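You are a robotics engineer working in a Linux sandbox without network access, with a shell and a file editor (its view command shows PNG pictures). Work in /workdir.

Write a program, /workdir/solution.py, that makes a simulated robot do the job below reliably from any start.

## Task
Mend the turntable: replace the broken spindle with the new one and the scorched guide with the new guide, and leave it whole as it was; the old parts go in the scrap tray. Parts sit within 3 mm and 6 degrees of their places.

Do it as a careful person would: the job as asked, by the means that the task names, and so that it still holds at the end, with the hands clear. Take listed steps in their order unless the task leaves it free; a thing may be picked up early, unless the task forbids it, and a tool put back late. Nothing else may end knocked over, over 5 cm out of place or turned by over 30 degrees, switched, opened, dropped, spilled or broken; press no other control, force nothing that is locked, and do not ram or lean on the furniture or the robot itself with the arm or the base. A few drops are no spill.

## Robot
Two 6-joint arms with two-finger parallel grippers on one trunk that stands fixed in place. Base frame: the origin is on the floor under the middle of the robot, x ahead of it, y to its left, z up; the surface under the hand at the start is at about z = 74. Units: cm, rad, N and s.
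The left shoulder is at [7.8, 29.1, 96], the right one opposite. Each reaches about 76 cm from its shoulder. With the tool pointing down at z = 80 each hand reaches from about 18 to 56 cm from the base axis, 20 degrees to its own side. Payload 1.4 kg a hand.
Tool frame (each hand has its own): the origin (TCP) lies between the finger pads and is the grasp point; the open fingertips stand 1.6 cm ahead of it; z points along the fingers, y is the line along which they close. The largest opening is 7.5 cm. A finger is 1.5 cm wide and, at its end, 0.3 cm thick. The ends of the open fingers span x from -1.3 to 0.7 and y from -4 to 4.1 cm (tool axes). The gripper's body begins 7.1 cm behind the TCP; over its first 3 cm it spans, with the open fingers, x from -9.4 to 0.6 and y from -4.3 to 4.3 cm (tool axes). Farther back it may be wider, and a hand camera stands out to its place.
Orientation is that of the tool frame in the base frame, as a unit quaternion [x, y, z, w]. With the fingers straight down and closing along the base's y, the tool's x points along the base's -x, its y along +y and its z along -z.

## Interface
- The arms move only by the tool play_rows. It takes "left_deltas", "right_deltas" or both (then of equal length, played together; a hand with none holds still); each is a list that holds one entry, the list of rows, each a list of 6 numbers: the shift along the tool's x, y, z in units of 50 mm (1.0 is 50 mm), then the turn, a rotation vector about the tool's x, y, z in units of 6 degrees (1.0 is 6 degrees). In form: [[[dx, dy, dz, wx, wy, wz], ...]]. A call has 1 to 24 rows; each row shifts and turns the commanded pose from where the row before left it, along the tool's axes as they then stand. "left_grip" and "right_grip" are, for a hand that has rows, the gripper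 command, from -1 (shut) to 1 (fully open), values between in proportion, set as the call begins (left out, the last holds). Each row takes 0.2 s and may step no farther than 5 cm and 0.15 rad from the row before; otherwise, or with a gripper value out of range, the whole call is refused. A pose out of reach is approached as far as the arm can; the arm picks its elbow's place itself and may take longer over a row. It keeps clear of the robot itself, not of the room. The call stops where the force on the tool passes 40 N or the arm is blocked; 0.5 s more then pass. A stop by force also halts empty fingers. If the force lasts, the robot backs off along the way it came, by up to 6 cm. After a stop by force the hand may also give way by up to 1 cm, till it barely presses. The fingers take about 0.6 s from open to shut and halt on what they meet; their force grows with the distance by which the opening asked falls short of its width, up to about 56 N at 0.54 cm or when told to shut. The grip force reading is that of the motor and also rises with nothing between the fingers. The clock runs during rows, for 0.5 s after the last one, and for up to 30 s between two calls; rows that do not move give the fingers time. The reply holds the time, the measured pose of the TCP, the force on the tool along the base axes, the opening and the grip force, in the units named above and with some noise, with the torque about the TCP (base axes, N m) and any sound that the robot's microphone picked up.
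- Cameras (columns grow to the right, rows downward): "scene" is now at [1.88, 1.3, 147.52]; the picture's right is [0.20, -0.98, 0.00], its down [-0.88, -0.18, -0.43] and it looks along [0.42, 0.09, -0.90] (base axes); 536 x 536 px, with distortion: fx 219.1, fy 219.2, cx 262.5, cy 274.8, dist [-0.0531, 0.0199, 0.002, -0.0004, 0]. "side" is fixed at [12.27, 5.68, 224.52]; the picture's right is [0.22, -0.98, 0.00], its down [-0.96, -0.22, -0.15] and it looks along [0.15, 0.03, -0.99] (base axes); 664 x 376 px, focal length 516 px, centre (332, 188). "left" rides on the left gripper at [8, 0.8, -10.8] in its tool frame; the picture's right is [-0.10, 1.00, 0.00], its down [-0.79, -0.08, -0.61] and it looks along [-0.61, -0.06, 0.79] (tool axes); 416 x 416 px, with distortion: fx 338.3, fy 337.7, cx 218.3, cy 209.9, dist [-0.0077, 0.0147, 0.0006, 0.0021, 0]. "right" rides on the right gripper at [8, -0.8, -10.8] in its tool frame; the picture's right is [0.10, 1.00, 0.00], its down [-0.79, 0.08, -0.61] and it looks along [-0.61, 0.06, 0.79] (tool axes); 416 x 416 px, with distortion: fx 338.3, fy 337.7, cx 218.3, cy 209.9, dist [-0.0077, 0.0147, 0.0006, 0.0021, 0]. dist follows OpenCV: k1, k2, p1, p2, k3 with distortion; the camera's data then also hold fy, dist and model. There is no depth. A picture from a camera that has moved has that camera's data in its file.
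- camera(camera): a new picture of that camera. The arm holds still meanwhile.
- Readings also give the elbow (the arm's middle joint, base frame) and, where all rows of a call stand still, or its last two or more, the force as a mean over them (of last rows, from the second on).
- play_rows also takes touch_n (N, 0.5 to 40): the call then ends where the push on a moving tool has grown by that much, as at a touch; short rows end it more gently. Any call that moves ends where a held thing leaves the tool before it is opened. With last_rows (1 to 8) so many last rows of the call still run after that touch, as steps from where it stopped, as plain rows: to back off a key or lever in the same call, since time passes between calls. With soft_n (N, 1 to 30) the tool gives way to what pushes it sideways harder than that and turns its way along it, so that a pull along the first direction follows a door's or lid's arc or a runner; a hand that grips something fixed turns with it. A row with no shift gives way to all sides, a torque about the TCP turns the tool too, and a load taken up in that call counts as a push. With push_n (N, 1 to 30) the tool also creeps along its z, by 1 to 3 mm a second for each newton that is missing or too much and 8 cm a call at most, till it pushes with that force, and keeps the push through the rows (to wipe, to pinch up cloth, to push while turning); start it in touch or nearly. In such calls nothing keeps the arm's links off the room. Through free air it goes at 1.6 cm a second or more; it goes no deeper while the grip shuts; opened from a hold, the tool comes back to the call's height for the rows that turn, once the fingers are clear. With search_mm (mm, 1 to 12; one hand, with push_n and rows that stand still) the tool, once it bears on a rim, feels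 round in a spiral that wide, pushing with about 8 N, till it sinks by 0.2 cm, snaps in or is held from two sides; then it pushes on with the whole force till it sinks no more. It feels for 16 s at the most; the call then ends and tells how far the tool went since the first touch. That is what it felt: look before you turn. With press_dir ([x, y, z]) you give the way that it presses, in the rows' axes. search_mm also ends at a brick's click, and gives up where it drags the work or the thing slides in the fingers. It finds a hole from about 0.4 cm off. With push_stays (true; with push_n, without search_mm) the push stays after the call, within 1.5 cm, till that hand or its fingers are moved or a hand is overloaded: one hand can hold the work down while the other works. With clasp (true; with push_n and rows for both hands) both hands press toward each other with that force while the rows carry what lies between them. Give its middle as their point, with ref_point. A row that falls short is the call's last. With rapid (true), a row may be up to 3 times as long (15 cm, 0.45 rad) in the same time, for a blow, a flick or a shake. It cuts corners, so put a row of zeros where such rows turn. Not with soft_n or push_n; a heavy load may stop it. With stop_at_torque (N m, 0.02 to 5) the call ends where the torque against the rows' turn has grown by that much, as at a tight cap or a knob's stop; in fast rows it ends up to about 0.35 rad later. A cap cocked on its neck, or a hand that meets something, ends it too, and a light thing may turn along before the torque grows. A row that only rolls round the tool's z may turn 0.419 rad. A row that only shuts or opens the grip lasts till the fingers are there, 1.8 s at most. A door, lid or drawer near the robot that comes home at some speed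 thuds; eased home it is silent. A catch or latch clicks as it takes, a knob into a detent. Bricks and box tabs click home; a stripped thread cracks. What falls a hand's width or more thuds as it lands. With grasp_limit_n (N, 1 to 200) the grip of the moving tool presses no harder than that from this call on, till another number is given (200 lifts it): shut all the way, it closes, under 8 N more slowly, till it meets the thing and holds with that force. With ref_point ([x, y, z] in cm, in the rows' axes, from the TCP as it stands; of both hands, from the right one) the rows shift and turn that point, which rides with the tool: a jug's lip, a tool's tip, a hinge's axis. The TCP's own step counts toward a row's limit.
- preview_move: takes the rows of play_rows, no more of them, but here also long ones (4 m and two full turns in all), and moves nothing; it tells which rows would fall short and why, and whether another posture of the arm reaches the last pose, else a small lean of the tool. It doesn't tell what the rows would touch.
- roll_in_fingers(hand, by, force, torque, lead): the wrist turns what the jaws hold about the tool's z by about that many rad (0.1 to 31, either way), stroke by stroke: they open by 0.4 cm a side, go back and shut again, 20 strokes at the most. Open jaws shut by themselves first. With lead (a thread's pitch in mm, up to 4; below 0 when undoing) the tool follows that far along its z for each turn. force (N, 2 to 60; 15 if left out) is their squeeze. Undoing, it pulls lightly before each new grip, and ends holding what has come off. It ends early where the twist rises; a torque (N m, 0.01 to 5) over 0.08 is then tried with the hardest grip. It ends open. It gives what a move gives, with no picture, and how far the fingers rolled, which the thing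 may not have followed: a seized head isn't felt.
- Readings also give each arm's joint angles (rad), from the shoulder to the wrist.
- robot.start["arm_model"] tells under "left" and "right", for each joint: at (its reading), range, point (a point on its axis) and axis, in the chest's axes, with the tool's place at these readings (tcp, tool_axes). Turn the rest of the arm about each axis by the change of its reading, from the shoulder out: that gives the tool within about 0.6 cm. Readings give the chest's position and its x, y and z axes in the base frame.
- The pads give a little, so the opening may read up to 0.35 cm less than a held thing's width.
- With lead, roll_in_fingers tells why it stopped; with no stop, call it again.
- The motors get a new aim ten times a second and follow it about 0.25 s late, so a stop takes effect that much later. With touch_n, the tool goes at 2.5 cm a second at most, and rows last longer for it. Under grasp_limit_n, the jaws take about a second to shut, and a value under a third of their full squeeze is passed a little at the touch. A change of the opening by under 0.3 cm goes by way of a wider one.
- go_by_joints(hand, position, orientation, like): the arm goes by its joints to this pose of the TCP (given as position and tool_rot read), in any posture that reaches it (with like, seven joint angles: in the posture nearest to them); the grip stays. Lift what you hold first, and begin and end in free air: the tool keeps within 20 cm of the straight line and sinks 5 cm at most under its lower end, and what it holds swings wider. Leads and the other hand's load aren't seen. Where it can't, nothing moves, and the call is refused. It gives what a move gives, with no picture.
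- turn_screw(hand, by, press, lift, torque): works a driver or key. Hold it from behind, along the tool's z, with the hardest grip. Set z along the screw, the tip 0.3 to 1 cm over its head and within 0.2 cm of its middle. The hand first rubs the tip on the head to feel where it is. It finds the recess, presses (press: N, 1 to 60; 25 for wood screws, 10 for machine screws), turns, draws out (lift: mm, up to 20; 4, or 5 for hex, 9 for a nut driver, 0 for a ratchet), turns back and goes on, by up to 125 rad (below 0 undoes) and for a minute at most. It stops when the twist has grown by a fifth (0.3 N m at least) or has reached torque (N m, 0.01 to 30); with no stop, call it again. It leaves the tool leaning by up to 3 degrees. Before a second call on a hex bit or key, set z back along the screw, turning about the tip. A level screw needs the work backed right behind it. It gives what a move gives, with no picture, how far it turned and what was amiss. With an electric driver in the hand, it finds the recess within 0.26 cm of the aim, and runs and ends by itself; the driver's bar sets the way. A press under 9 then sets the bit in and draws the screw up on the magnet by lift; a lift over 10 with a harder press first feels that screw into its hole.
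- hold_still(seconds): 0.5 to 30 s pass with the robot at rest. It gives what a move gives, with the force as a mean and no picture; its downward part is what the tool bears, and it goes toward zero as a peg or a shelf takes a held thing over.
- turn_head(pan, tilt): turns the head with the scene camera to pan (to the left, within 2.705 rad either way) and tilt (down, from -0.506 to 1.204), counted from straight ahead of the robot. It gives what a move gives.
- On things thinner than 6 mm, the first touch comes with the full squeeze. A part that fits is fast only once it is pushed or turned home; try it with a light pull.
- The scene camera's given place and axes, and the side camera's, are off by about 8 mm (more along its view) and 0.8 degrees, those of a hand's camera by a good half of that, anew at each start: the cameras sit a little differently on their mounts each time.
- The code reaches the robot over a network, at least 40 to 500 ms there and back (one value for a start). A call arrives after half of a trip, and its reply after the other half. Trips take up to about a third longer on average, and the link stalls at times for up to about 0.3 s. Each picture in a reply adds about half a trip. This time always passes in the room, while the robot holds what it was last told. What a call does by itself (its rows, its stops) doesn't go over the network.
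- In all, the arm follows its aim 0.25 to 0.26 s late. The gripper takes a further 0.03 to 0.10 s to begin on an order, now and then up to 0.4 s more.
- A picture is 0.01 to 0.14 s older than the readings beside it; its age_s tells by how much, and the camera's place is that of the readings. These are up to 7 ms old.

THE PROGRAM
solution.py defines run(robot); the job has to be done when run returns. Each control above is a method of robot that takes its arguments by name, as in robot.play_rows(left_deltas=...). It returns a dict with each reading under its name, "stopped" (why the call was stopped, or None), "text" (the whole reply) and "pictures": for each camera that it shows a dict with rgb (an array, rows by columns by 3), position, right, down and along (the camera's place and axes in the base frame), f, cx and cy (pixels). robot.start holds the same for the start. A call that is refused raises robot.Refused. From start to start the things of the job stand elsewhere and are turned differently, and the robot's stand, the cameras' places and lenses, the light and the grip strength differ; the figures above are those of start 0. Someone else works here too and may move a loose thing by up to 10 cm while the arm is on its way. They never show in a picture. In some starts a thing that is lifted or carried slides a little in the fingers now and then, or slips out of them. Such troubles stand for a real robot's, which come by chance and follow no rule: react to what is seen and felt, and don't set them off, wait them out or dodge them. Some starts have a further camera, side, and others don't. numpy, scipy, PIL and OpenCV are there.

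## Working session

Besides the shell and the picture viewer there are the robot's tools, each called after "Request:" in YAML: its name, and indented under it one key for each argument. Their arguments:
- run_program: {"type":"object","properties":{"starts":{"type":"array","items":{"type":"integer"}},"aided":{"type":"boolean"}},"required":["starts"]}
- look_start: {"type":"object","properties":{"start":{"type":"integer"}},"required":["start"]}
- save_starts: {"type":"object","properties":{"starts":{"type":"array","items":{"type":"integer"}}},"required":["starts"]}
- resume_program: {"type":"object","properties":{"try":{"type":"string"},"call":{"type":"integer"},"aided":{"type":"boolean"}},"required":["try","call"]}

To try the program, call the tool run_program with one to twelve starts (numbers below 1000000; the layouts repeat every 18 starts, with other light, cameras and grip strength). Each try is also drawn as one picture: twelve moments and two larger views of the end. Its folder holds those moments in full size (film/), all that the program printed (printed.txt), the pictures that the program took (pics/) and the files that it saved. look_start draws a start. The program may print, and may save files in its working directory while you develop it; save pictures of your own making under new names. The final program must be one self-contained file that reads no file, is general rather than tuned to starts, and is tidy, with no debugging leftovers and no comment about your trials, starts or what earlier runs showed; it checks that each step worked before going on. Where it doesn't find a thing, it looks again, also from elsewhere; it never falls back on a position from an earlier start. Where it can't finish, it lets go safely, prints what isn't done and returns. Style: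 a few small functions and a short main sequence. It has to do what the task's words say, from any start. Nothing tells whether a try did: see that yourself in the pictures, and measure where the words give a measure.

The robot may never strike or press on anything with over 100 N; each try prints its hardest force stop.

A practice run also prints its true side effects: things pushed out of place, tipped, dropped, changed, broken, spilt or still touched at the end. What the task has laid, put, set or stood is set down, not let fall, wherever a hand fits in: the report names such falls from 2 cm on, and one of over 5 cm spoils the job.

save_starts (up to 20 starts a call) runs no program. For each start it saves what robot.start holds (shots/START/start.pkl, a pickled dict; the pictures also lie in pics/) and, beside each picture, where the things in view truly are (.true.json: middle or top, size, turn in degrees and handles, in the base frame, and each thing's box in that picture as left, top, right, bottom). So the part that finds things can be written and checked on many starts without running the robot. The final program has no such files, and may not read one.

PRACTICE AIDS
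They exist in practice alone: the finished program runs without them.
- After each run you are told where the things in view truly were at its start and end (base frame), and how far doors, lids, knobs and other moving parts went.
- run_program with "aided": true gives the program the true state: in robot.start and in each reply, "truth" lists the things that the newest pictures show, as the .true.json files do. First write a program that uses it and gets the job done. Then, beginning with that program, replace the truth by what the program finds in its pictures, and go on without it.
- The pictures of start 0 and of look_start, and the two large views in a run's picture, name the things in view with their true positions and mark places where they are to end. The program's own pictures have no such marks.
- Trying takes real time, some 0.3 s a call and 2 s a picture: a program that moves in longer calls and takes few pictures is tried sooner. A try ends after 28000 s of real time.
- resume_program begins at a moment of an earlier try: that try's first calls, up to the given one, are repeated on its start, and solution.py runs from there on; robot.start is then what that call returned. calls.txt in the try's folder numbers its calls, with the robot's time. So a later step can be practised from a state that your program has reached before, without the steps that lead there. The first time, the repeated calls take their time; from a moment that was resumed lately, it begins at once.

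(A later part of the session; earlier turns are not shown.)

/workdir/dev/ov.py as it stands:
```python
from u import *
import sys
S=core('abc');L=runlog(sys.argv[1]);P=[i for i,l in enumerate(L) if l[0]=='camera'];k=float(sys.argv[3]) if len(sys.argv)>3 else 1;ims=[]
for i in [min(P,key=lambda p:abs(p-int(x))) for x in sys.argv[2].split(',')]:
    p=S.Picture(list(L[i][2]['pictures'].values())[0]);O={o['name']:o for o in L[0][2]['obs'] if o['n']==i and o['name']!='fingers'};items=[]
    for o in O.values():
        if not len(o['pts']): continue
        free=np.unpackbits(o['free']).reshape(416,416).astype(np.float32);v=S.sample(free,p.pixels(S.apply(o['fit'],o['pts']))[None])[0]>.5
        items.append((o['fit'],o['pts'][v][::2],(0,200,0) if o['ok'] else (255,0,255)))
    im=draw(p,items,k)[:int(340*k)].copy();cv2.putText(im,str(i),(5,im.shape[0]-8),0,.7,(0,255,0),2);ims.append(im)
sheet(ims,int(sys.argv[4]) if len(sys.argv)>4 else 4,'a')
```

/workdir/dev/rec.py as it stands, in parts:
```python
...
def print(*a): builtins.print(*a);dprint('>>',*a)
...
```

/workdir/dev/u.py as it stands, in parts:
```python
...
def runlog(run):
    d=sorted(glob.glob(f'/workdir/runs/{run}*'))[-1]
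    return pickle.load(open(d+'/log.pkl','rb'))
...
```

```bash
cd /workdir && sed -n 70,188p runs/036_start4/dbg.txt | cut -c1-170 | grep -v " base OK"
```

```text
#75 t171 r to [ 54.  -39.8  77.3] err [ 0.12 -0.04  0.25] [-0.1 -0.4 -0. ] trim 3 Fz 4.2 w 4.0 1.0  
#77 t177 r to [ 53.3 -39.8  83.9] err [ 0.1   0.12 -0.11] [-0.1 -0.   0.2] trim 3 Fz 1.0 w 5.62   
   pic 78 r broken spindle OK 0.74/52 chi 2 [ 54.39 -39.36  77.47] yaw -91.2 tilt 2.8  TRUE [55.3, -39.2, 75.8] -93.0 0
#79 t181 r to [ 28.8 -32.7  96.4] err [-0.07 -0.01 -0.02] [-0.1 -0.  -0.2] trim 2 Fz -1.0 w 5.62   
   pic 80 r new spindle OK 0.91/97 chi 0 [ 31.06 -26.29  76.77] yaw -0.1 tilt 0.1  TRUE [31.6, -26.2, 75.4] -121.0 0
#81 t185 r to [ 30.2 -25.7  86. ] err [-0.15 -0.16 -0.08] [ 0.1  0.5 -0.1] trim 3 Fz -0.6 w 5.62   
   pic 82 r new spindle OK 0.99/110 chi 1 [ 31.11 -26.27  76.79] yaw -120.4 tilt 0.1  TRUE [31.6, -26.2, 75.4] -121.0 0
#83 t190 l to [38.   6.1 98.5] err [ 0.02  0.07 -0.  ] [-0.2 -0.1  0.4] trim 6 Fz -0.3 w 2.38   
#86 t195 r to [ 29.9 -26.3  81.7] err [-0.09  0.09 -0.01] [ 0.2 -0.   0.3] trim 2 Fz -0.2 w 5.62   
   pic 87 r new spindle OK 0.88/95 chi 1 [ 31.09 -26.22  76.82] yaw -120.4 tilt 0.4  TRUE [31.6, -26.2, 75.4] -121.0 0
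#88 t198 r to [ 30.3 -26.5  79.1] err [0.11 0.07 0.13] [0.  0.  0.1] trim 4 Fz -0.1 w 5.62   
   pic 89 r new spindle OK 0.88/91 chi 1 [ 31.08 -26.21  76.83] yaw -120.4 tilt 0.3  TRUE [31.6, -26.2, 75.4] -121.0 0
#90 t200 r to [ 30.7 -26.7  77.3] err [0.04 0.06 0.15] [ 0.2 -0.3  0.1] trim 4 Fz -0.6 w 5.62   
#92 t206 r to [ 30.7 -26.7  80.5] err [-0.02 -0.04 -0.12] [-0.1  0.2 -0. ] trim 3 Fz -0.2 w 3.92   
   pic 93 r new spindle OK 0.91/64 chi 2 [ 31.05 -26.36  79.82] yaw -122.1 tilt 2.4  TRUE [31.6, -26.3, 78.3] -123.0 3
#95 t213 r to [47.4 -7.7 84. ] err [0.04 0.06 0.09] [ 0.  -0.2  0.2] trim 3 Fz -0.8 w 3.92   
   pic 96 l new spindle NO 0.47/16 chi 3 [47.59 -7.08 83.5 ] yaw -89.5 tilt 0.3 rel [0.08 0.01 4.46] TRUE [48.3, -7.2, 82.0] -90.0 0
   pic 96 l new spindle NO 0.28/10 chi 1 [47.59 -7.08 83.5 ] yaw -89.5 tilt 0.3 rel [0.08 0.01 4.46] TRUE [48.3, -7.2, 82.0] -90.0 0
   pic 96 l new spindle OK* 0.79/27 chi 1 [47.77 -7.05 83.64] yaw -89.7 tilt 1.5 rel [0.27 0.04 4.61] TRUE [48.3, -7.2, 82.0] -90.0 0
#97 t217 r to [47.3 -7.6 82.8] err [ 0.1  -0.1  -0.24] [-0.1  0.  -0.5] trim 3 Fz -0.7 w 3.92   
#98 t218 r to [47.3 -7.6 82.8] err [-0.02 -0.13 -0.17] [-0.1  0.3 -0.1] trim 4 Fz -0.6 w 3.92   
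#99 t220 r to [47.3 -7.6 82.8] err [-0.07  0.04 -0.14] [-0.2  0.2  0.1] trim 5 Fz -0.7 w 3.92   
   pic 100 r new spindle OK 0.70/49 chi 3 [47.55 -7.02 82.14] yaw -89.6 tilt 1.3 rel [0.07 0.08 3.1 ] TRUE [48.1, -7.1, 80.5] -90.0 2
   pic 101 l new spindle OK 0.62/21 chi 0 [47.53 -7.03 82.14] yaw -89.6 tilt 1.2 rel [0.06 0.08 3.1 ] TRUE [48.1, -7.1, 80.5] -90.0 2
#102 t223 r to [47.2 -7.6 82.1] err [-0.04  0.01 -0.05] [-0.   0.1  0. ] trim 5 Fz 1.7 w 3.92 1.0  
#103 t226 r to [47.3 -7.6 80.9] err [-0.12  0.14  0.77] [ 0.1 -0.2  0.2] trim 5 Fz 11.2 w 3.92 4.0  
   pic 104 l new spindle NO 0.24/8 chi 0 [47.38 -6.97 81.19] yaw -89.6 tilt 0.4 rel [-0.1   0.14  2.15] TRUE [48.0, -7.0, 79.9] -90.0 1
   pic 104 l new spindle NO 0.55/17 chi 1 [47.38 -6.97 81.19] yaw -89.6 tilt 0.4 rel [-0.1   0.14  2.15] TRUE [48.0, -7.0, 79.9] -90.0 1
   pic 104 l new spindle OK* 0.74/25 chi 1 [47.44 -6.98 81.25] yaw -90.8 tilt 5.5 rel [-0.04  0.13  2.21] TRUE [48.0, -7.0, 79.9] -90.0 1
#105 t231 r to [47.4 -7.5 82.8] err [ 0.09 -0.09 -0.12] [-0.1 -0.  -0.2] trim 6 Fz -0.3 w 3.92   
#106 t233 r to [47.3 -7.5 82.8] err [-0.03 -0.11 -0.03] [-0.1  0.1 -0.1] trim 6 Fz -0.3 w 3.92   
#107 t234 r to [47.3 -7.5 82.8] err [0.21 0.1  0.22] [ 0.3 -0.5  0. ] trim 5 Fz -0.5 w 3.92   
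#108 t236 r to [47.3 -7.5 82.8] err [-0.16 -0.11 -0.13] [-0.3  0.3 -0. ] trim 5 Fz -0.5 w 3.92   
#109 t237 r to [47.3 -7.5 82.8] err [-0.1  -0.06 -0.04] [-0.   0.2 -0. ] trim 5 Fz -0.5 w 3.92   
#110 t238 r to [47.3 -7.5 82.8] err [0.1  0.08 0.15] [ 0.2 -0.2  0. ] trim 5 Fz -1.0 w 3.92   
#111 t240 r to [47.3 -7.5 82.8] err [-0.04  0.   -0.  ] [ 0. -0.  0.] trim 4 Fz -0.3 w 3.92   
   pic 112 r new spindle OK 0.66/47 chi 5 [47.56 -7.05 82.41] yaw -88.8 tilt 4.4 rel [0.08 0.06 3.38] TRUE [48.3, -7.1, 80.8] -89.0 7
#113 t244 r to [47.5 -7.5 82.9] err [-0.13  0.15  0.23] [ 0.3 -0.3 -0.2] trim 2 Fz -1.5 w 3.92   
#114 t245 r to [47.5 -7.5 82.9] err [-0.02  0.19  0.09] [ 0.1 -0.2  0.2] trim 1 Fz 0.3 w 3.92   
#115 t246 r to [47.5 -7.5 82.9] err [-0.02  0.16  0.08] [ 0.1 -0.1  0.2] trim 2 Fz 0.0 w 3.92   
#116 t248 r to [47.5 -7.5 82.9] err [-0.01  0.09  0.07] [-0.  -0.   0.1] trim 2 Fz 0.0 w 3.92   
#117 t249 r to [47.5 -7.5 82.9] err [-0.01  0.09  0.07] [ 0.  -0.1  0.1] trim 3 Fz -0.9 w 3.92   
#118 t251 r to [47.5 -7.5 82.9] err [0.   0.06 0.07] [ 0.1 -0.1  0.1] trim 3 Fz -0.3 w 3.92   
   pic 119 l new spindle OK 0.64/21 chi 0 [47.63 -6.94 82.46] yaw -90.0 tilt 1.2 rel [0.15 0.18 3.42] TRUE [48.3, -6.9, 80.8] -90.0 4
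#120 t254 r to [47.3 -7.6 82.1] err [0.07 0.1  0.31] [ 0.4 -0.3  0.1] trim 3 Fz 3.6 w 3.92 1.0  
#121 t258 r to [47.4 -7.6 80.9] err [0.03 0.14 1.33] [ 0.6 -0.4  0.5] trim 3 Fz 14.3 w 3.92 4.0  
   pic 122 l new spindle NO 0.15/5 chi 0 [47.52 -6.97 81.75] yaw -89.2 tilt 0.8 rel [0.04 0.15 2.71] TRUE [48.2, -7.0, 80.4] -89.0 3
   pic 122 l new spindle NO 0.53/16 chi 1 [47.52 -6.97 81.75] yaw -89.2 tilt 0.8 rel [0.04 0.15 2.71] TRUE [48.2, -7.0, 80.4] -89.0 3
   pic 122 l new spindle NO 0.56/19 chi 1 [47.52 -6.97 81.75] yaw -89.2 tilt 0.8 rel [0.04 0.15 2.71] TRUE [48.2, -7.0, 80.4] -89.0 3
   pic 122 l new spindle OK* 0.62/30 chi 4 [47.38 -6.99 81.54] yaw -93.6 tilt 16.5 rel [-0.1   0.13  2.5 ] TRUE [48.2, -7.0, 80.4] -89.0 3
#125 t266 r to [47.6 -7.4 83.2] err [ 0.37 -0.16 -0.13] [ 5.9  3.1 -1.7] trim 0 Fz -1.0 w 3.92  STOP None 
#127 t270 r to [47.5 -7.4 83.2] err [ 0.34 -0.16 -0.22] [ 5.8  3.2 -1.7] trim 26 Fz -0.1 w 3.92   
#128 t273 r to [47.5 -7.4 83.2] err [-0.06  0.33 -0.18] [ 7.3  4.7 -1. ] trim 53 Fz -0.5 w 3.92   
#129 t276 r to [47.5 -7.4 83.2] err [-0.68  1.24 -0.32] [10.2  6.8  0.1] trim 79 Fz -0.7 w 3.92   
#130 t281 r to [47.5 -7.4 83.2] err [-1.36  2.5  -0.18] [14.4  9.5  1.6] trim 80 Fz -1.0 w 3.92   
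#132 t289 r to [47.5 -7.4 83.2] err [-1.39  2.34 -0.53] [14.9  9.7  1.5] trim 80 Fz -0.9 w 3.92   
#135 t296 r to [47.5 -7.4 83.2] err [-1.7   2.85 -0.49] [15.7 10.5  2.7] trim 0 Fz -0.6 w 3.92  STOP None 
   pic 136 r new spindle NO 0.24/20 chi 5 [45.84 -4.03 82.07] yaw -87.1 tilt 18.8 rel [-1.62  3.1   3.04] TRUE [46.6, -3.9, 80.6] -83.0 3
   pic 136 r new spindle OK 0.64/45 chi 19 [45.82 -3.97 82.36] yaw -82.8 tilt 3.8 rel [-1.64  3.16  3.32] TRUE [46.6, -3.9, 80.6] -83.0 3
#138 t301 r to [47.7 -7.6 82.8] err [-0.1   0.18  0.23] [ 0.3 -0.   0.4] trim 1 Fz -0.3 w 3.92   
#139 t303 r to [47.7 -7.6 82.8] err [-0.13  0.1   0.09] [-0.1  0.   0.1] trim 2 Fz -0.6 w 3.92   
#140 t304 r to [47.7 -7.6 82.8] err [0.03 0.1  0.04] [ 0.1 -0.   0.1] trim 2 Fz -0.1 w 3.92   
#141 t306 r to [47.7 -7.6 82.8] err [-0.27 -0.08 -0.3 ] [-0.2  0.5  0.1] trim 2 Fz -0.9 w 3.92   
#142 t307 r to [47.7 -7.6 82.8] err [-0.12 -0.05 -0.11] [-0.3  0.1  0. ] trim 3 Fz -0.5 w 3.92   
#143 t309 r to [47.7 -7.6 82.8] err [0.03 0.05 0.01] [ 0.1 -0.   0. ] trim 3 Fz 0.6 w 3.92   
   pic 144 l new spindle NO 0.58/19 chi 0 [47.67 -6.97 82.42] yaw -89.5 tilt 0.9 rel [0.19 0.15 3.38] TRUE [48.4, -7.0, 80.7] -90.0 2
   pic 144 l new spindle OK* 0.68/23 chi 0 [47.66 -6.99 82.43] yaw -89.6 tilt 0.8 rel [0.17 0.13 3.39] TRUE [48.4, -7.0, 80.7] -90.0 2
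#145 t312 r to [47.5 -7.7 82. ] err [0.11 0.07 0.41] [ 0.2 -0.4  0. ] trim 3 Fz 3.6 w 3.92 1.0  
#146 t315 r to [47.5 -7.7 80.8] err [0.13 0.1  1.45] [ 0.4 -0.3 -0. ] trim 3 Fz 14.2 w 3.92 4.0  
>> new spindle: it does not go home; trying again
#148 t323 r to [ 30.8 -26.7  80.2] err [0.11 0.14 0.01] [-0. -0. -0.] trim 1 Fz 0.7 w 3.92   
   pic 149 r new spindle OK 0.79/56 chi 3 [ 31.21 -26.16  79.87] yaw -120.0 tilt 0.6  TRUE [31.9, -26.3, 78.2] -120.0 2
#150 t326 r to [ 31.7 -26.5  78.4] err [0.11 0.01 0.1 ] [ 0.2 -0.1 -0.1] trim 2 Fz 0.6 w 3.92   
#151 t330 r to [ 30.7 -26.7  77. ] err [0.37 0.09 0.39] [ 0.3 -1.1  0. ] trim 2 Fz 7.5 w 3.92 1.0  
#153 t335 r to [ 30.1 -26.1  83.8] err [ 0.03 -0.14 -0.12] [-0.  -0.1 -0.5] trim 3 Fz -1.5 w 5.62   
#154 t340 l to [32. 42. 97.] err [-0.21  0.29 -0.08] [0.  0.4 0.4] trim 6 Fz 0.4 w 2.38   
   pic 155 r new spindle OK 0.86/90 chi 1 [ 31.56 -26.23  76.98] yaw -120.5 tilt 0.5  TRUE [32.1, -26.3, 75.4] -121.0 0
#156 t346 l to [37.9  6.1 98.5] err [-0.39 -0.09  0.12] [-0.1 -0.   0.3] trim 8 Fz -1.2 w 2.38   
#159 t349 r to [ 30.3 -26.2  81.9] err [-0.06  0.05  0.03] [ 0.  -0.3  0.2] trim 3 Fz -0.1 w 5.62   
   pic 160 r new spindle OK 0.87/94 chi 0 [ 31.55 -26.23  76.96] yaw -120.6 tilt 0.5  TRUE [32.1, -26.3, 75.4] -121.0 0
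#161 t352 r to [ 30.8 -26.5  79.2] err [0.02 0.04 0.06] [0.  0.  0.3] trim 2 Fz 0.7 w 5.62   
   pic 162 r new spindle OK 0.86/90 chi 0 [ 31.56 -26.23  76.95] yaw -120.6 tilt 0.5  TRUE [32.1, -26.3, 75.4] -121.0 0
#163 t355 r to [ 31.1 -26.7  77.4] err [-0.02 -0.04 -0.02] [-0. -0.  0.] trim 3 Fz 0.0 w 5.62   
#165 t360 r to [ 31.1 -26.7  80.4] err [ 0.02  0.   -0.11] [-0.   0.2  0.1] trim 2 Fz -1.4 w 4.0   
   pic 166 r new spindle OK 0.92/67 chi 3 [ 31.41 -26.26  79.88] yaw -124.5 tilt 1.5  TRUE [32.0, -26.3, 78.3] -125.0 1
#168 t368 r to [47.5 -7.7 83.9] err [ 0.06 -0.16  0.1 ] [ 0.1 -0.1 -0.2] trim 3 Fz -1.3 w 4.0   
   pic 169 l new spindle NO 0.52/15 chi 2 [47.52 -7.28 83.51] yaw -89.9 tilt 0.2 rel [ 0.08 -0.18  4.47] TRUE [48.3, -7.3, 82.0] -91.0 1
   pic 169 l new spindle OK* 0.72/21 chi 2 [47.63 -7.3  83.6 ] yaw -89.9 tilt 0.2 rel [ 0.2  -0.19  4.56] TRUE [48.3, -7.3, 82.0] -91.0 1
#170 t370 r to [47.6 -7.5 82.8] err [ 0.2  -0.12  0.14] [-0.  -0.2 -0.1] trim 1 Fz -1.1 w 4.0   
#171 t372 r to [47.6 -7.5 82.8] err [ 0.12 -0.03  0.11] [ 0.2 -0.2 -0.1] trim 2 Fz -0.7 w 4.0   
#172 t374 r to [47.6 -7.5 82.8] err [-0.11 -0.15 -0.11] [-0.1  0.3 -0.1] trim 2 Fz -0.3 w 4.0   
#173 t375 r to [47.6 -7.5 82.8] err [0.2 0.  0.2] [ 0.1 -0.3 -0.1] trim 2 Fz -0.6 w 4.0   
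#174 t377 r to [47.6 -7.5 82.8] err [-0.15 -0.17 -0.13] [-0.2  0.3 -0.1] trim 3 Fz -0.1 w 4.0   
#175 t378 r to [47.6 -7.5 82.8] err [-0.03 -0.07 -0.01] [ 0.1 -0.  -0.1] trim 3 Fz -0.2 w 4.0   
   pic 176 r new spindle OK 0.76/55 chi 0 [47.6  -7.1  82.35] yaw -89.6 tilt 0.3 rel [0.17 0.   3.31] TRUE [48.2, -7.2, 80.7] -90.0 1
#177 t380 r to [47.6 -7.5 82.8] err [ 0.09 -0.03  0.06] [ 0.1 -0.1 -0.1] trim 3 Fz -0.1 w 4.0   
#178 t382 r to [47.6 -7.5 82.8] err [ 0.07 -0.01  0.05] [ 0.  -0.1 -0. ] trim 4 Fz -1.4 w 3.96   
   pic 179 l new spindle NO 0.67/20 chi 0 [47.68 -7.02 82.46] yaw -89.6 tilt 0.6 rel [0.24 0.09 3.42] TRUE [48.3, -7.1, 80.8] -90.0 2
   pic 179 l new spindle OK* 0.70/21 chi 0 [47.66 -7.02 82.46] yaw -89.6 tilt 0.6 rel [0.23 0.09 3.42] TRUE [48.3, -7.1, 80.8] -90.0 2
#180 t385 r to [47.5 -7.7 82.1] err [-0.07 -0.   -0.26] [-0.1  0.3  0. ] trim 4 Fz 0.9 w 3.96 1.0  
#181 t388 r to [47.4 -7.6 80.9] err [-0.04 -0.03  0.19] [-0.   0.1 -0. ] trim 4 Fz 6.0 w 3.96 4.0  snap
#183 t394 r to [46.6 -7.7 87.4] err [-0.14 -0.   -0.25] [0.  0.2 0.1] trim 5 Fz -0.8 w 5.54   
#184 t398 l to [32. 42. 97.] err [ 0.01  0.13 -0.18] [0.1 0.3 0.4] trim 8 Fz -1.1 w 2.38   
   pic 185 r new spindle OK 0.82/87 chi 0 [47.56 -7.13 80.48] yaw -90.0 tilt 0.9 rel [ 0.15 -0.01  1.44] TRUE [48.0, -7.2, 79.0] -91.0 0
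```

```bash
cd /workdir && grep -l "search_mm" dev/*.py runs/*/calls.txt 2>/dev/null | head; for f in runs/03[3-6]*/dbg.txt; do echo $f; grep -B1 " 4.0  *\(snap\)\?$" $f | grep "^#" | grep "w [34]\.[0-9]* [14].0" | cut -c1-140; done; cat dev/y8.py; cat dev/rp.py
```

```text
runs/033_start4/dbg.txt
runs/034_start4/dbg.txt
runs/035_start3/dbg.txt
#116 t313 r to [42.1  2.4 82.1] err [-0.05  0.05 -0.02] [0.1 0.  0.1] trim 5 Fz 1.9 w 3.89 1.0  
#117 t316 r to [42.1  2.5 80.9] err [-0.16  0.05  0.07] [ 0.1  0.3 -0.2] trim 5 Fz 7.7 w 3.89 4.0  snap
runs/035_start4/dbg.txt
#103 t228 r to [47.6 -7.9 82.2] err [-0.08 -0.   -0.22] [-0.1  0.3  0. ] trim 4 Fz 2.0 w 3.96 1.0  
#104 t232 r to [47.6 -7.8 81. ] err [-0.06  0.05  0.16] [ 0.3 -0.2  0.2] trim 4 Fz 4.1 w 3.96 4.0  snap
runs/035_start5/dbg.txt
runs/035_start8/dbg.txt
#111 t258 r to [37.5 -7.9 82.1] err [-0.06 -0.06 -0.21] [-0.2  0.1 -0. ] trim 5 Fz 0.8 w 3.96 1.0  
#112 t262 r to [37.5 -7.8 80.9] err [-0.13 -0.03  0.01] [-0.2  0.2  0.2] trim 5 Fz 8.2 w 3.96 4.0  snap
runs/036_start3/dbg.txt
#105 t276 r to [42.   2.5 82.1] err [0.02 0.08 0.21] [ 0.3 -0.2  0.1] trim 5 Fz 2.2 w 3.91 1.0  
#106 t280 r to [42.   2.6 80.9] err [0.05 0.08 1.25] [-0.2 -0.9  0.5] trim 5 Fz 13.6 w 3.91 4.0  
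#116 t298 r to [42.   2.6 82.1] err [0.03 0.05 0.14] [ 0.2 -0.2  0. ] trim 3 Fz 1.8 w 3.91 1.0  
#117 t302 r to [42.1  2.6 80.9] err [-0.12  0.06  0.76] [-0.2 -0.1  0.3] trim 3 Fz 12.1 w 3.91 4.0  
#133 t332 r to [42.2  2.6 82.1] err [-0.06 -0.01 -0.15] [-0.   0.2  0. ] trim 4 Fz 0.8 w 3.91 1.0  
#134 t336 r to [42.1  2.6 80.9] err [-0.04 -0.1   0.05] [-0.2  0.1  0. ] trim 4 Fz 8.5 w 3.91 4.0  snap
runs/036_start4/dbg.txt
#102 t223 r to [47.2 -7.6 82.1] err [-0.04  0.01 -0.05] [-0.   0.1  0. ] trim 5 Fz 1.7 w 3.92 1.0  
#103 t226 r to [47.3 -7.6 80.9] err [-0.12  0.14  0.77] [ 0.1 -0.2  0.2] trim 5 Fz 11.2 w 3.92 4.0  
#120 t254 r to [47.3 -7.6 82.1] err [0.07 0.1  0.31] [ 0.4 -0.3  0.1] trim 3 Fz 3.6 w 3.92 1.0  
#121 t258 r to [47.4 -7.6 80.9] err [0.03 0.14 1.33] [ 0.6 -0.4  0.5] trim 3 Fz 14.3 w 3.92 4.0  
#145 t312 r to [47.5 -7.7 82. ] err [0.11 0.07 0.41] [ 0.2 -0.4  0. ] trim 3 Fz 3.6 w 3.92 1.0  
#146 t315 r to [47.5 -7.7 80.8] err [0.13 0.1  1.45] [ 0.4 -0.3 -0. ] trim 3 Fz 14.2 w 3.92 4.0  
#180 t385 r to [47.5 -7.7 82.1] err [-0.07 -0.   -0.26] [-0.1  0.3  0. ] trim 4 Fz 0.9 w 3.96 1.0  
#181 t388 r to [47.4 -7.6 80.9] err [-0.04 -0.03  0.19] [-0.   0.1 -0. ] trim 4 Fz 6.0 w 3.96 4.0  snap
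runs/036_start5/dbg.txt
#115 t256 r to [32.1 -1.3 82. ] err [0.05 0.04 0.2 ] [ 0.1 -0.2  0. ] trim 4 Fz 1.8 w 4.14 1.0  
#116 t260 r to [32.2 -1.2 80.8] err [0.03 0.07 1.26] [ 0.2 -0.1  0. ] trim 4 Fz 11.2 w 4.14 4.0  
#140 t308 r to [32.2 -1.8 81.8] err [0.11 0.09 0.27] [ 0.3 -0.4  0. ] trim 7 Fz 3.6 w 4.1 1.0  
#141 t312 r to [32.3 -1.8 80.6] err [ 0.06 -0.    0.89] [ 0.1 -0.  -0.1] trim 7 Fz 10.5 w 4.1 4.0  
#158 t344 r to [34.1 -0.4 80.8] err [0.22 0.25 1.03] [ 0.9 -0.9  0. ] trim 32 Fz 7.7 w 4.1 1.0  
#159 t348 r to [34.1 -0.3 79.7] err [0.1  0.04 2.01] [ 0.  -1.2  0.6] trim 32 Fz 15.9 w 4.1 4.0  
#204 t441 r to [32.2 -2.1 81.8] err [ 0.02  0.04 -0.06] [-0.  -0.1  0.1] trim 9 Fz 1.5 w 4.1 1.0  
#205 t444 r to [32.2 -2.  80.6] err [-0.01  0.12  0.05] [ 0.4 -0.1 -0.1] trim 9 Fz 6.1 w 4.1 4.0  snap
runs/036_start8/dbg.txt
#124 t284 r to [37.6 -8.  81.9] err [-0.09 -0.01 -0.13] [-0.   0.1 -0. ] trim 10 Fz 1.6 w 4.0 1.0  
#125 t288 r to [37.7 -8.  80.7] err [-0.05 -0.01  0.08] [ 0.1  0.  -0.2] trim 10 Fz 7.9 w 4.0 4.0  snap
def main(r):
    b=Job(r);restore(b);a=b.left
    for i in range(16):
        r.camera(camera='left');r.tr('glass platter');o=r.hold_still(seconds=1.5 if i<10 else 20);dprint(o['t'],o['left_grip_width'],o['left_gripper_force'])
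from u import *
import os
os.chdir('/workdir/v');S=core();exec(open('/workdir/dev/rec.py').read(),S.__dict__);S.dprint=print
class Stub:
    def __init__(s,L): s.L=L;s.start=L[0][2];s.log=L[:1]
    def camera(s,camera): return s.last
    def snap(s): pass
def replay(run,cls=None):
    L=runlog(run);r=Stub(L);r.obs=L[0][2].get('obs');b=(cls or S.Finder)(r)
    def it():
        for i,(n,k,o) in enumerate(L):
            r.last=o;r.log=L[:i+1]
            if n=='play_rows':
                a=b.left if 'left_deltas' in k else b.right;a.note(a.tool_reading(o));a.opening=o[a.side+'_grip_width']
            if n=='camera' and k['camera'] in ('left','right'):
                a=getattr(b,k['camera']);yield i,a,b.look(a)
    return b,it()
def at(run,i):
    """bench as it was at the last snapshot before picture i, and that picture"""
    import base64,zlib
    L=runlog(run);r=Stub(L);b=S.Finder(r);sn=pickle.load(open(sorted(glob.glob(f'/workdir/runs/{run}*'))[-1]+'/snaps.pkl','rb'));j=max(k for k in sn if k<i)
    S.SNAP=base64.b64encode(zlib.compress(sn[j]));S.restore(b)
    for n,k,o in L[j+1:i]:
        if n=='play_rows': a=b.left if 'left_deltas' in k else b.right;a.note(a.tool_reading(o));a.opening=o[a.side+'_grip_width']
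    r.last=L[i][2];r.log=L[:i+1];a=getattr(b,L[i][1]['camera']);return b,a,b.look(a)
def good(p,pose,shape,free,k=3,half=110):
    """crop with found (green) / missing (magenta) edge samples; pose in the camera frame"""
    E=shape(inv(pose)[:3,3]);px,nr=p.trace(pose,E);d,seen,found=S.match_edges(p,E,px,nr,2,free,.04);g=found&(abs(d)<1.2)
    im=draw(p,[(pose,E.points[g],(0,200,0)),(pose,E.points[seen&~g],(255,0,255))],k);c=np.clip(px[seen].mean(0),half,416-half)
    return im[int((c[1]-half)*k):int((c[1]+half)*k),int((c[0]-half)*k):int((c[0]+half)*k)]
```

```bash
cd /workdir/dev && cat u.py | head -40; cat > t.py <<'E'
from u import *
L=runlog('036_start4')
for i in (101,102,103,104,120,121,122):
    n,k,o=L[i];print(i,n,list(o.get('pictures',{})),[(t['centre'],t['tilt'],t['foot_top_z']) for t in o.get('truth',[]) if t['name']=='new spindle'])
print([t for t in L[104][2]['truth'] if t['name']=='new spindle'])
E
python t.py
```

```text
import numpy as np, cv2, json, pickle, glob, os
from scipy.spatial.transform import Rotation as Rot
np.set_printoptions(precision=3,suppress=True,linewidth=170)
def load(s): return pickle.load(open(f'/workdir/shots/{s}/start.pkl','rb'))
def truth(s):
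    seen={}
    for f in glob.glob(f'/workdir/shots/{s}/pics/*.true.json'):
        for t in json.load(open(f))['things']: seen[t['name']]=t
    return seen
def T(R,p):
    M=np.eye(4);M[:3,:3]=R;M[:3,3]=p;return M
def toolT(d,h): return T(Rot.from_quat(d[h+'_tool_rot']).as_matrix(),d[h+'_position'])
def camT(p):
    R=np.array([p['right'],p['down'],p['along']]).T
    return T(Rot.from_matrix(R).as_matrix(),p['position'])
def proj(p,X,C=None):
    C=camT(p) if C is None else C
    Y=(np.atleast_2d(X)-C[:3,3])@C[:3,:3]
    x,y=Y[:,0]/Y[:,2],Y[:,1]/Y[:,2]
    k1,k2,p1,p2,k3=p.get('dist',[0]*5)
    r=x*x+y*y;g=1+k1*r+k2*r*r+k3*r**3
    return np.c_[p['f']*(x*g+2*p1*x*y+p2*(r+2*x*x))+p['cx'],p.get('fy',p['f'])*(y*g+p1*(r+2*y*y)+2*p2*x*y)+p['cy']]
inv=np.linalg.inv
def sheet(ims,n,name,scale=1):
    ims=[cv2.resize(i,None,fx=scale,fy=scale,interpolation=cv2.INTER_CUBIC if scale>1 else cv2.INTER_AREA) if scale!=1 else i for i in ims]
    h=max(i.shape[0] for i in ims);w=max(i.shape[1] for i in ims)
    rows=(len(ims)+n-1)//n
    o=np.zeros((rows*h,n*w,3),np.uint8)
    for k,i in enumerate(ims): o[k//n*h:k//n*h+i.shape[0],k%n*w:k%n*w+i.shape[1]]=i
    cv2.imwrite('/workdir/v/'+name+'.png',o)
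def bgr(p): return np.ascontiguousarray(p['rgb'][:,:,::-1])
def runlog(run):
    d=sorted(glob.glob(f'/workdir/runs/{run}*'))[-1]
    return pickle.load(open(d+'/log.pkl','rb'))
def pics(L): return [(c,p,o) for n,k,o in L if n=='camera' for c,p in o['pictures'].items()]
def ortho(p,c,z,half,res,C=None,img=None):
    n=int(2*half/res);g=(np.arange(n)-(n-1)/2)*res
    X=np.stack(np.broadcast_arrays(c[0]-g[:,None],c[1]-g[None,:],z),-1).reshape(-1,3)
    uv=proj(p,X,C).astype(np.float32).reshape(n,n,2)
    return cv2.remap(bgr(p) if img is None else img,uv[...,0],uv[...,1],cv2.INTER_CUBIC)
101 camera ['left'] [([48.1, -7.1, 80.5], 2, [79.0, 82.1])]
102 play_rows [] [([47.9, -7.2, 80.1], 2, [78.5, 81.6])]
103 play_rows [] [([48.0, -7.0, 79.9], 1, [78.3, 81.4])]
104 camera ['left'] [([48.0, -7.0, 79.9], 1, [78.3, 81.4])]
120 play_rows [] [([48.2, -7.0, 80.4], 3, [78.8, 82.0])]
121 play_rows [] [([48.2, -7.0, 80.4], 3, [78.8, 82.0])]
122 camera ['left'] [([48.2, -7.0, 80.4], 3, [78.8, 82.0])]
[{'name': 'new spindle', 'centre': [48.0, -7.0, 79.9], 'size': [4.6, 5.4, 2.9], 'yaw': -90.0, 'tilt': 1, 'foot_top_z': [78.3, 81.4]}]
```

```bash
cd /workdir/dev && python ov.py 036_start4 100,101,104,119,122,144 2 3
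```

```text
(no output)
```

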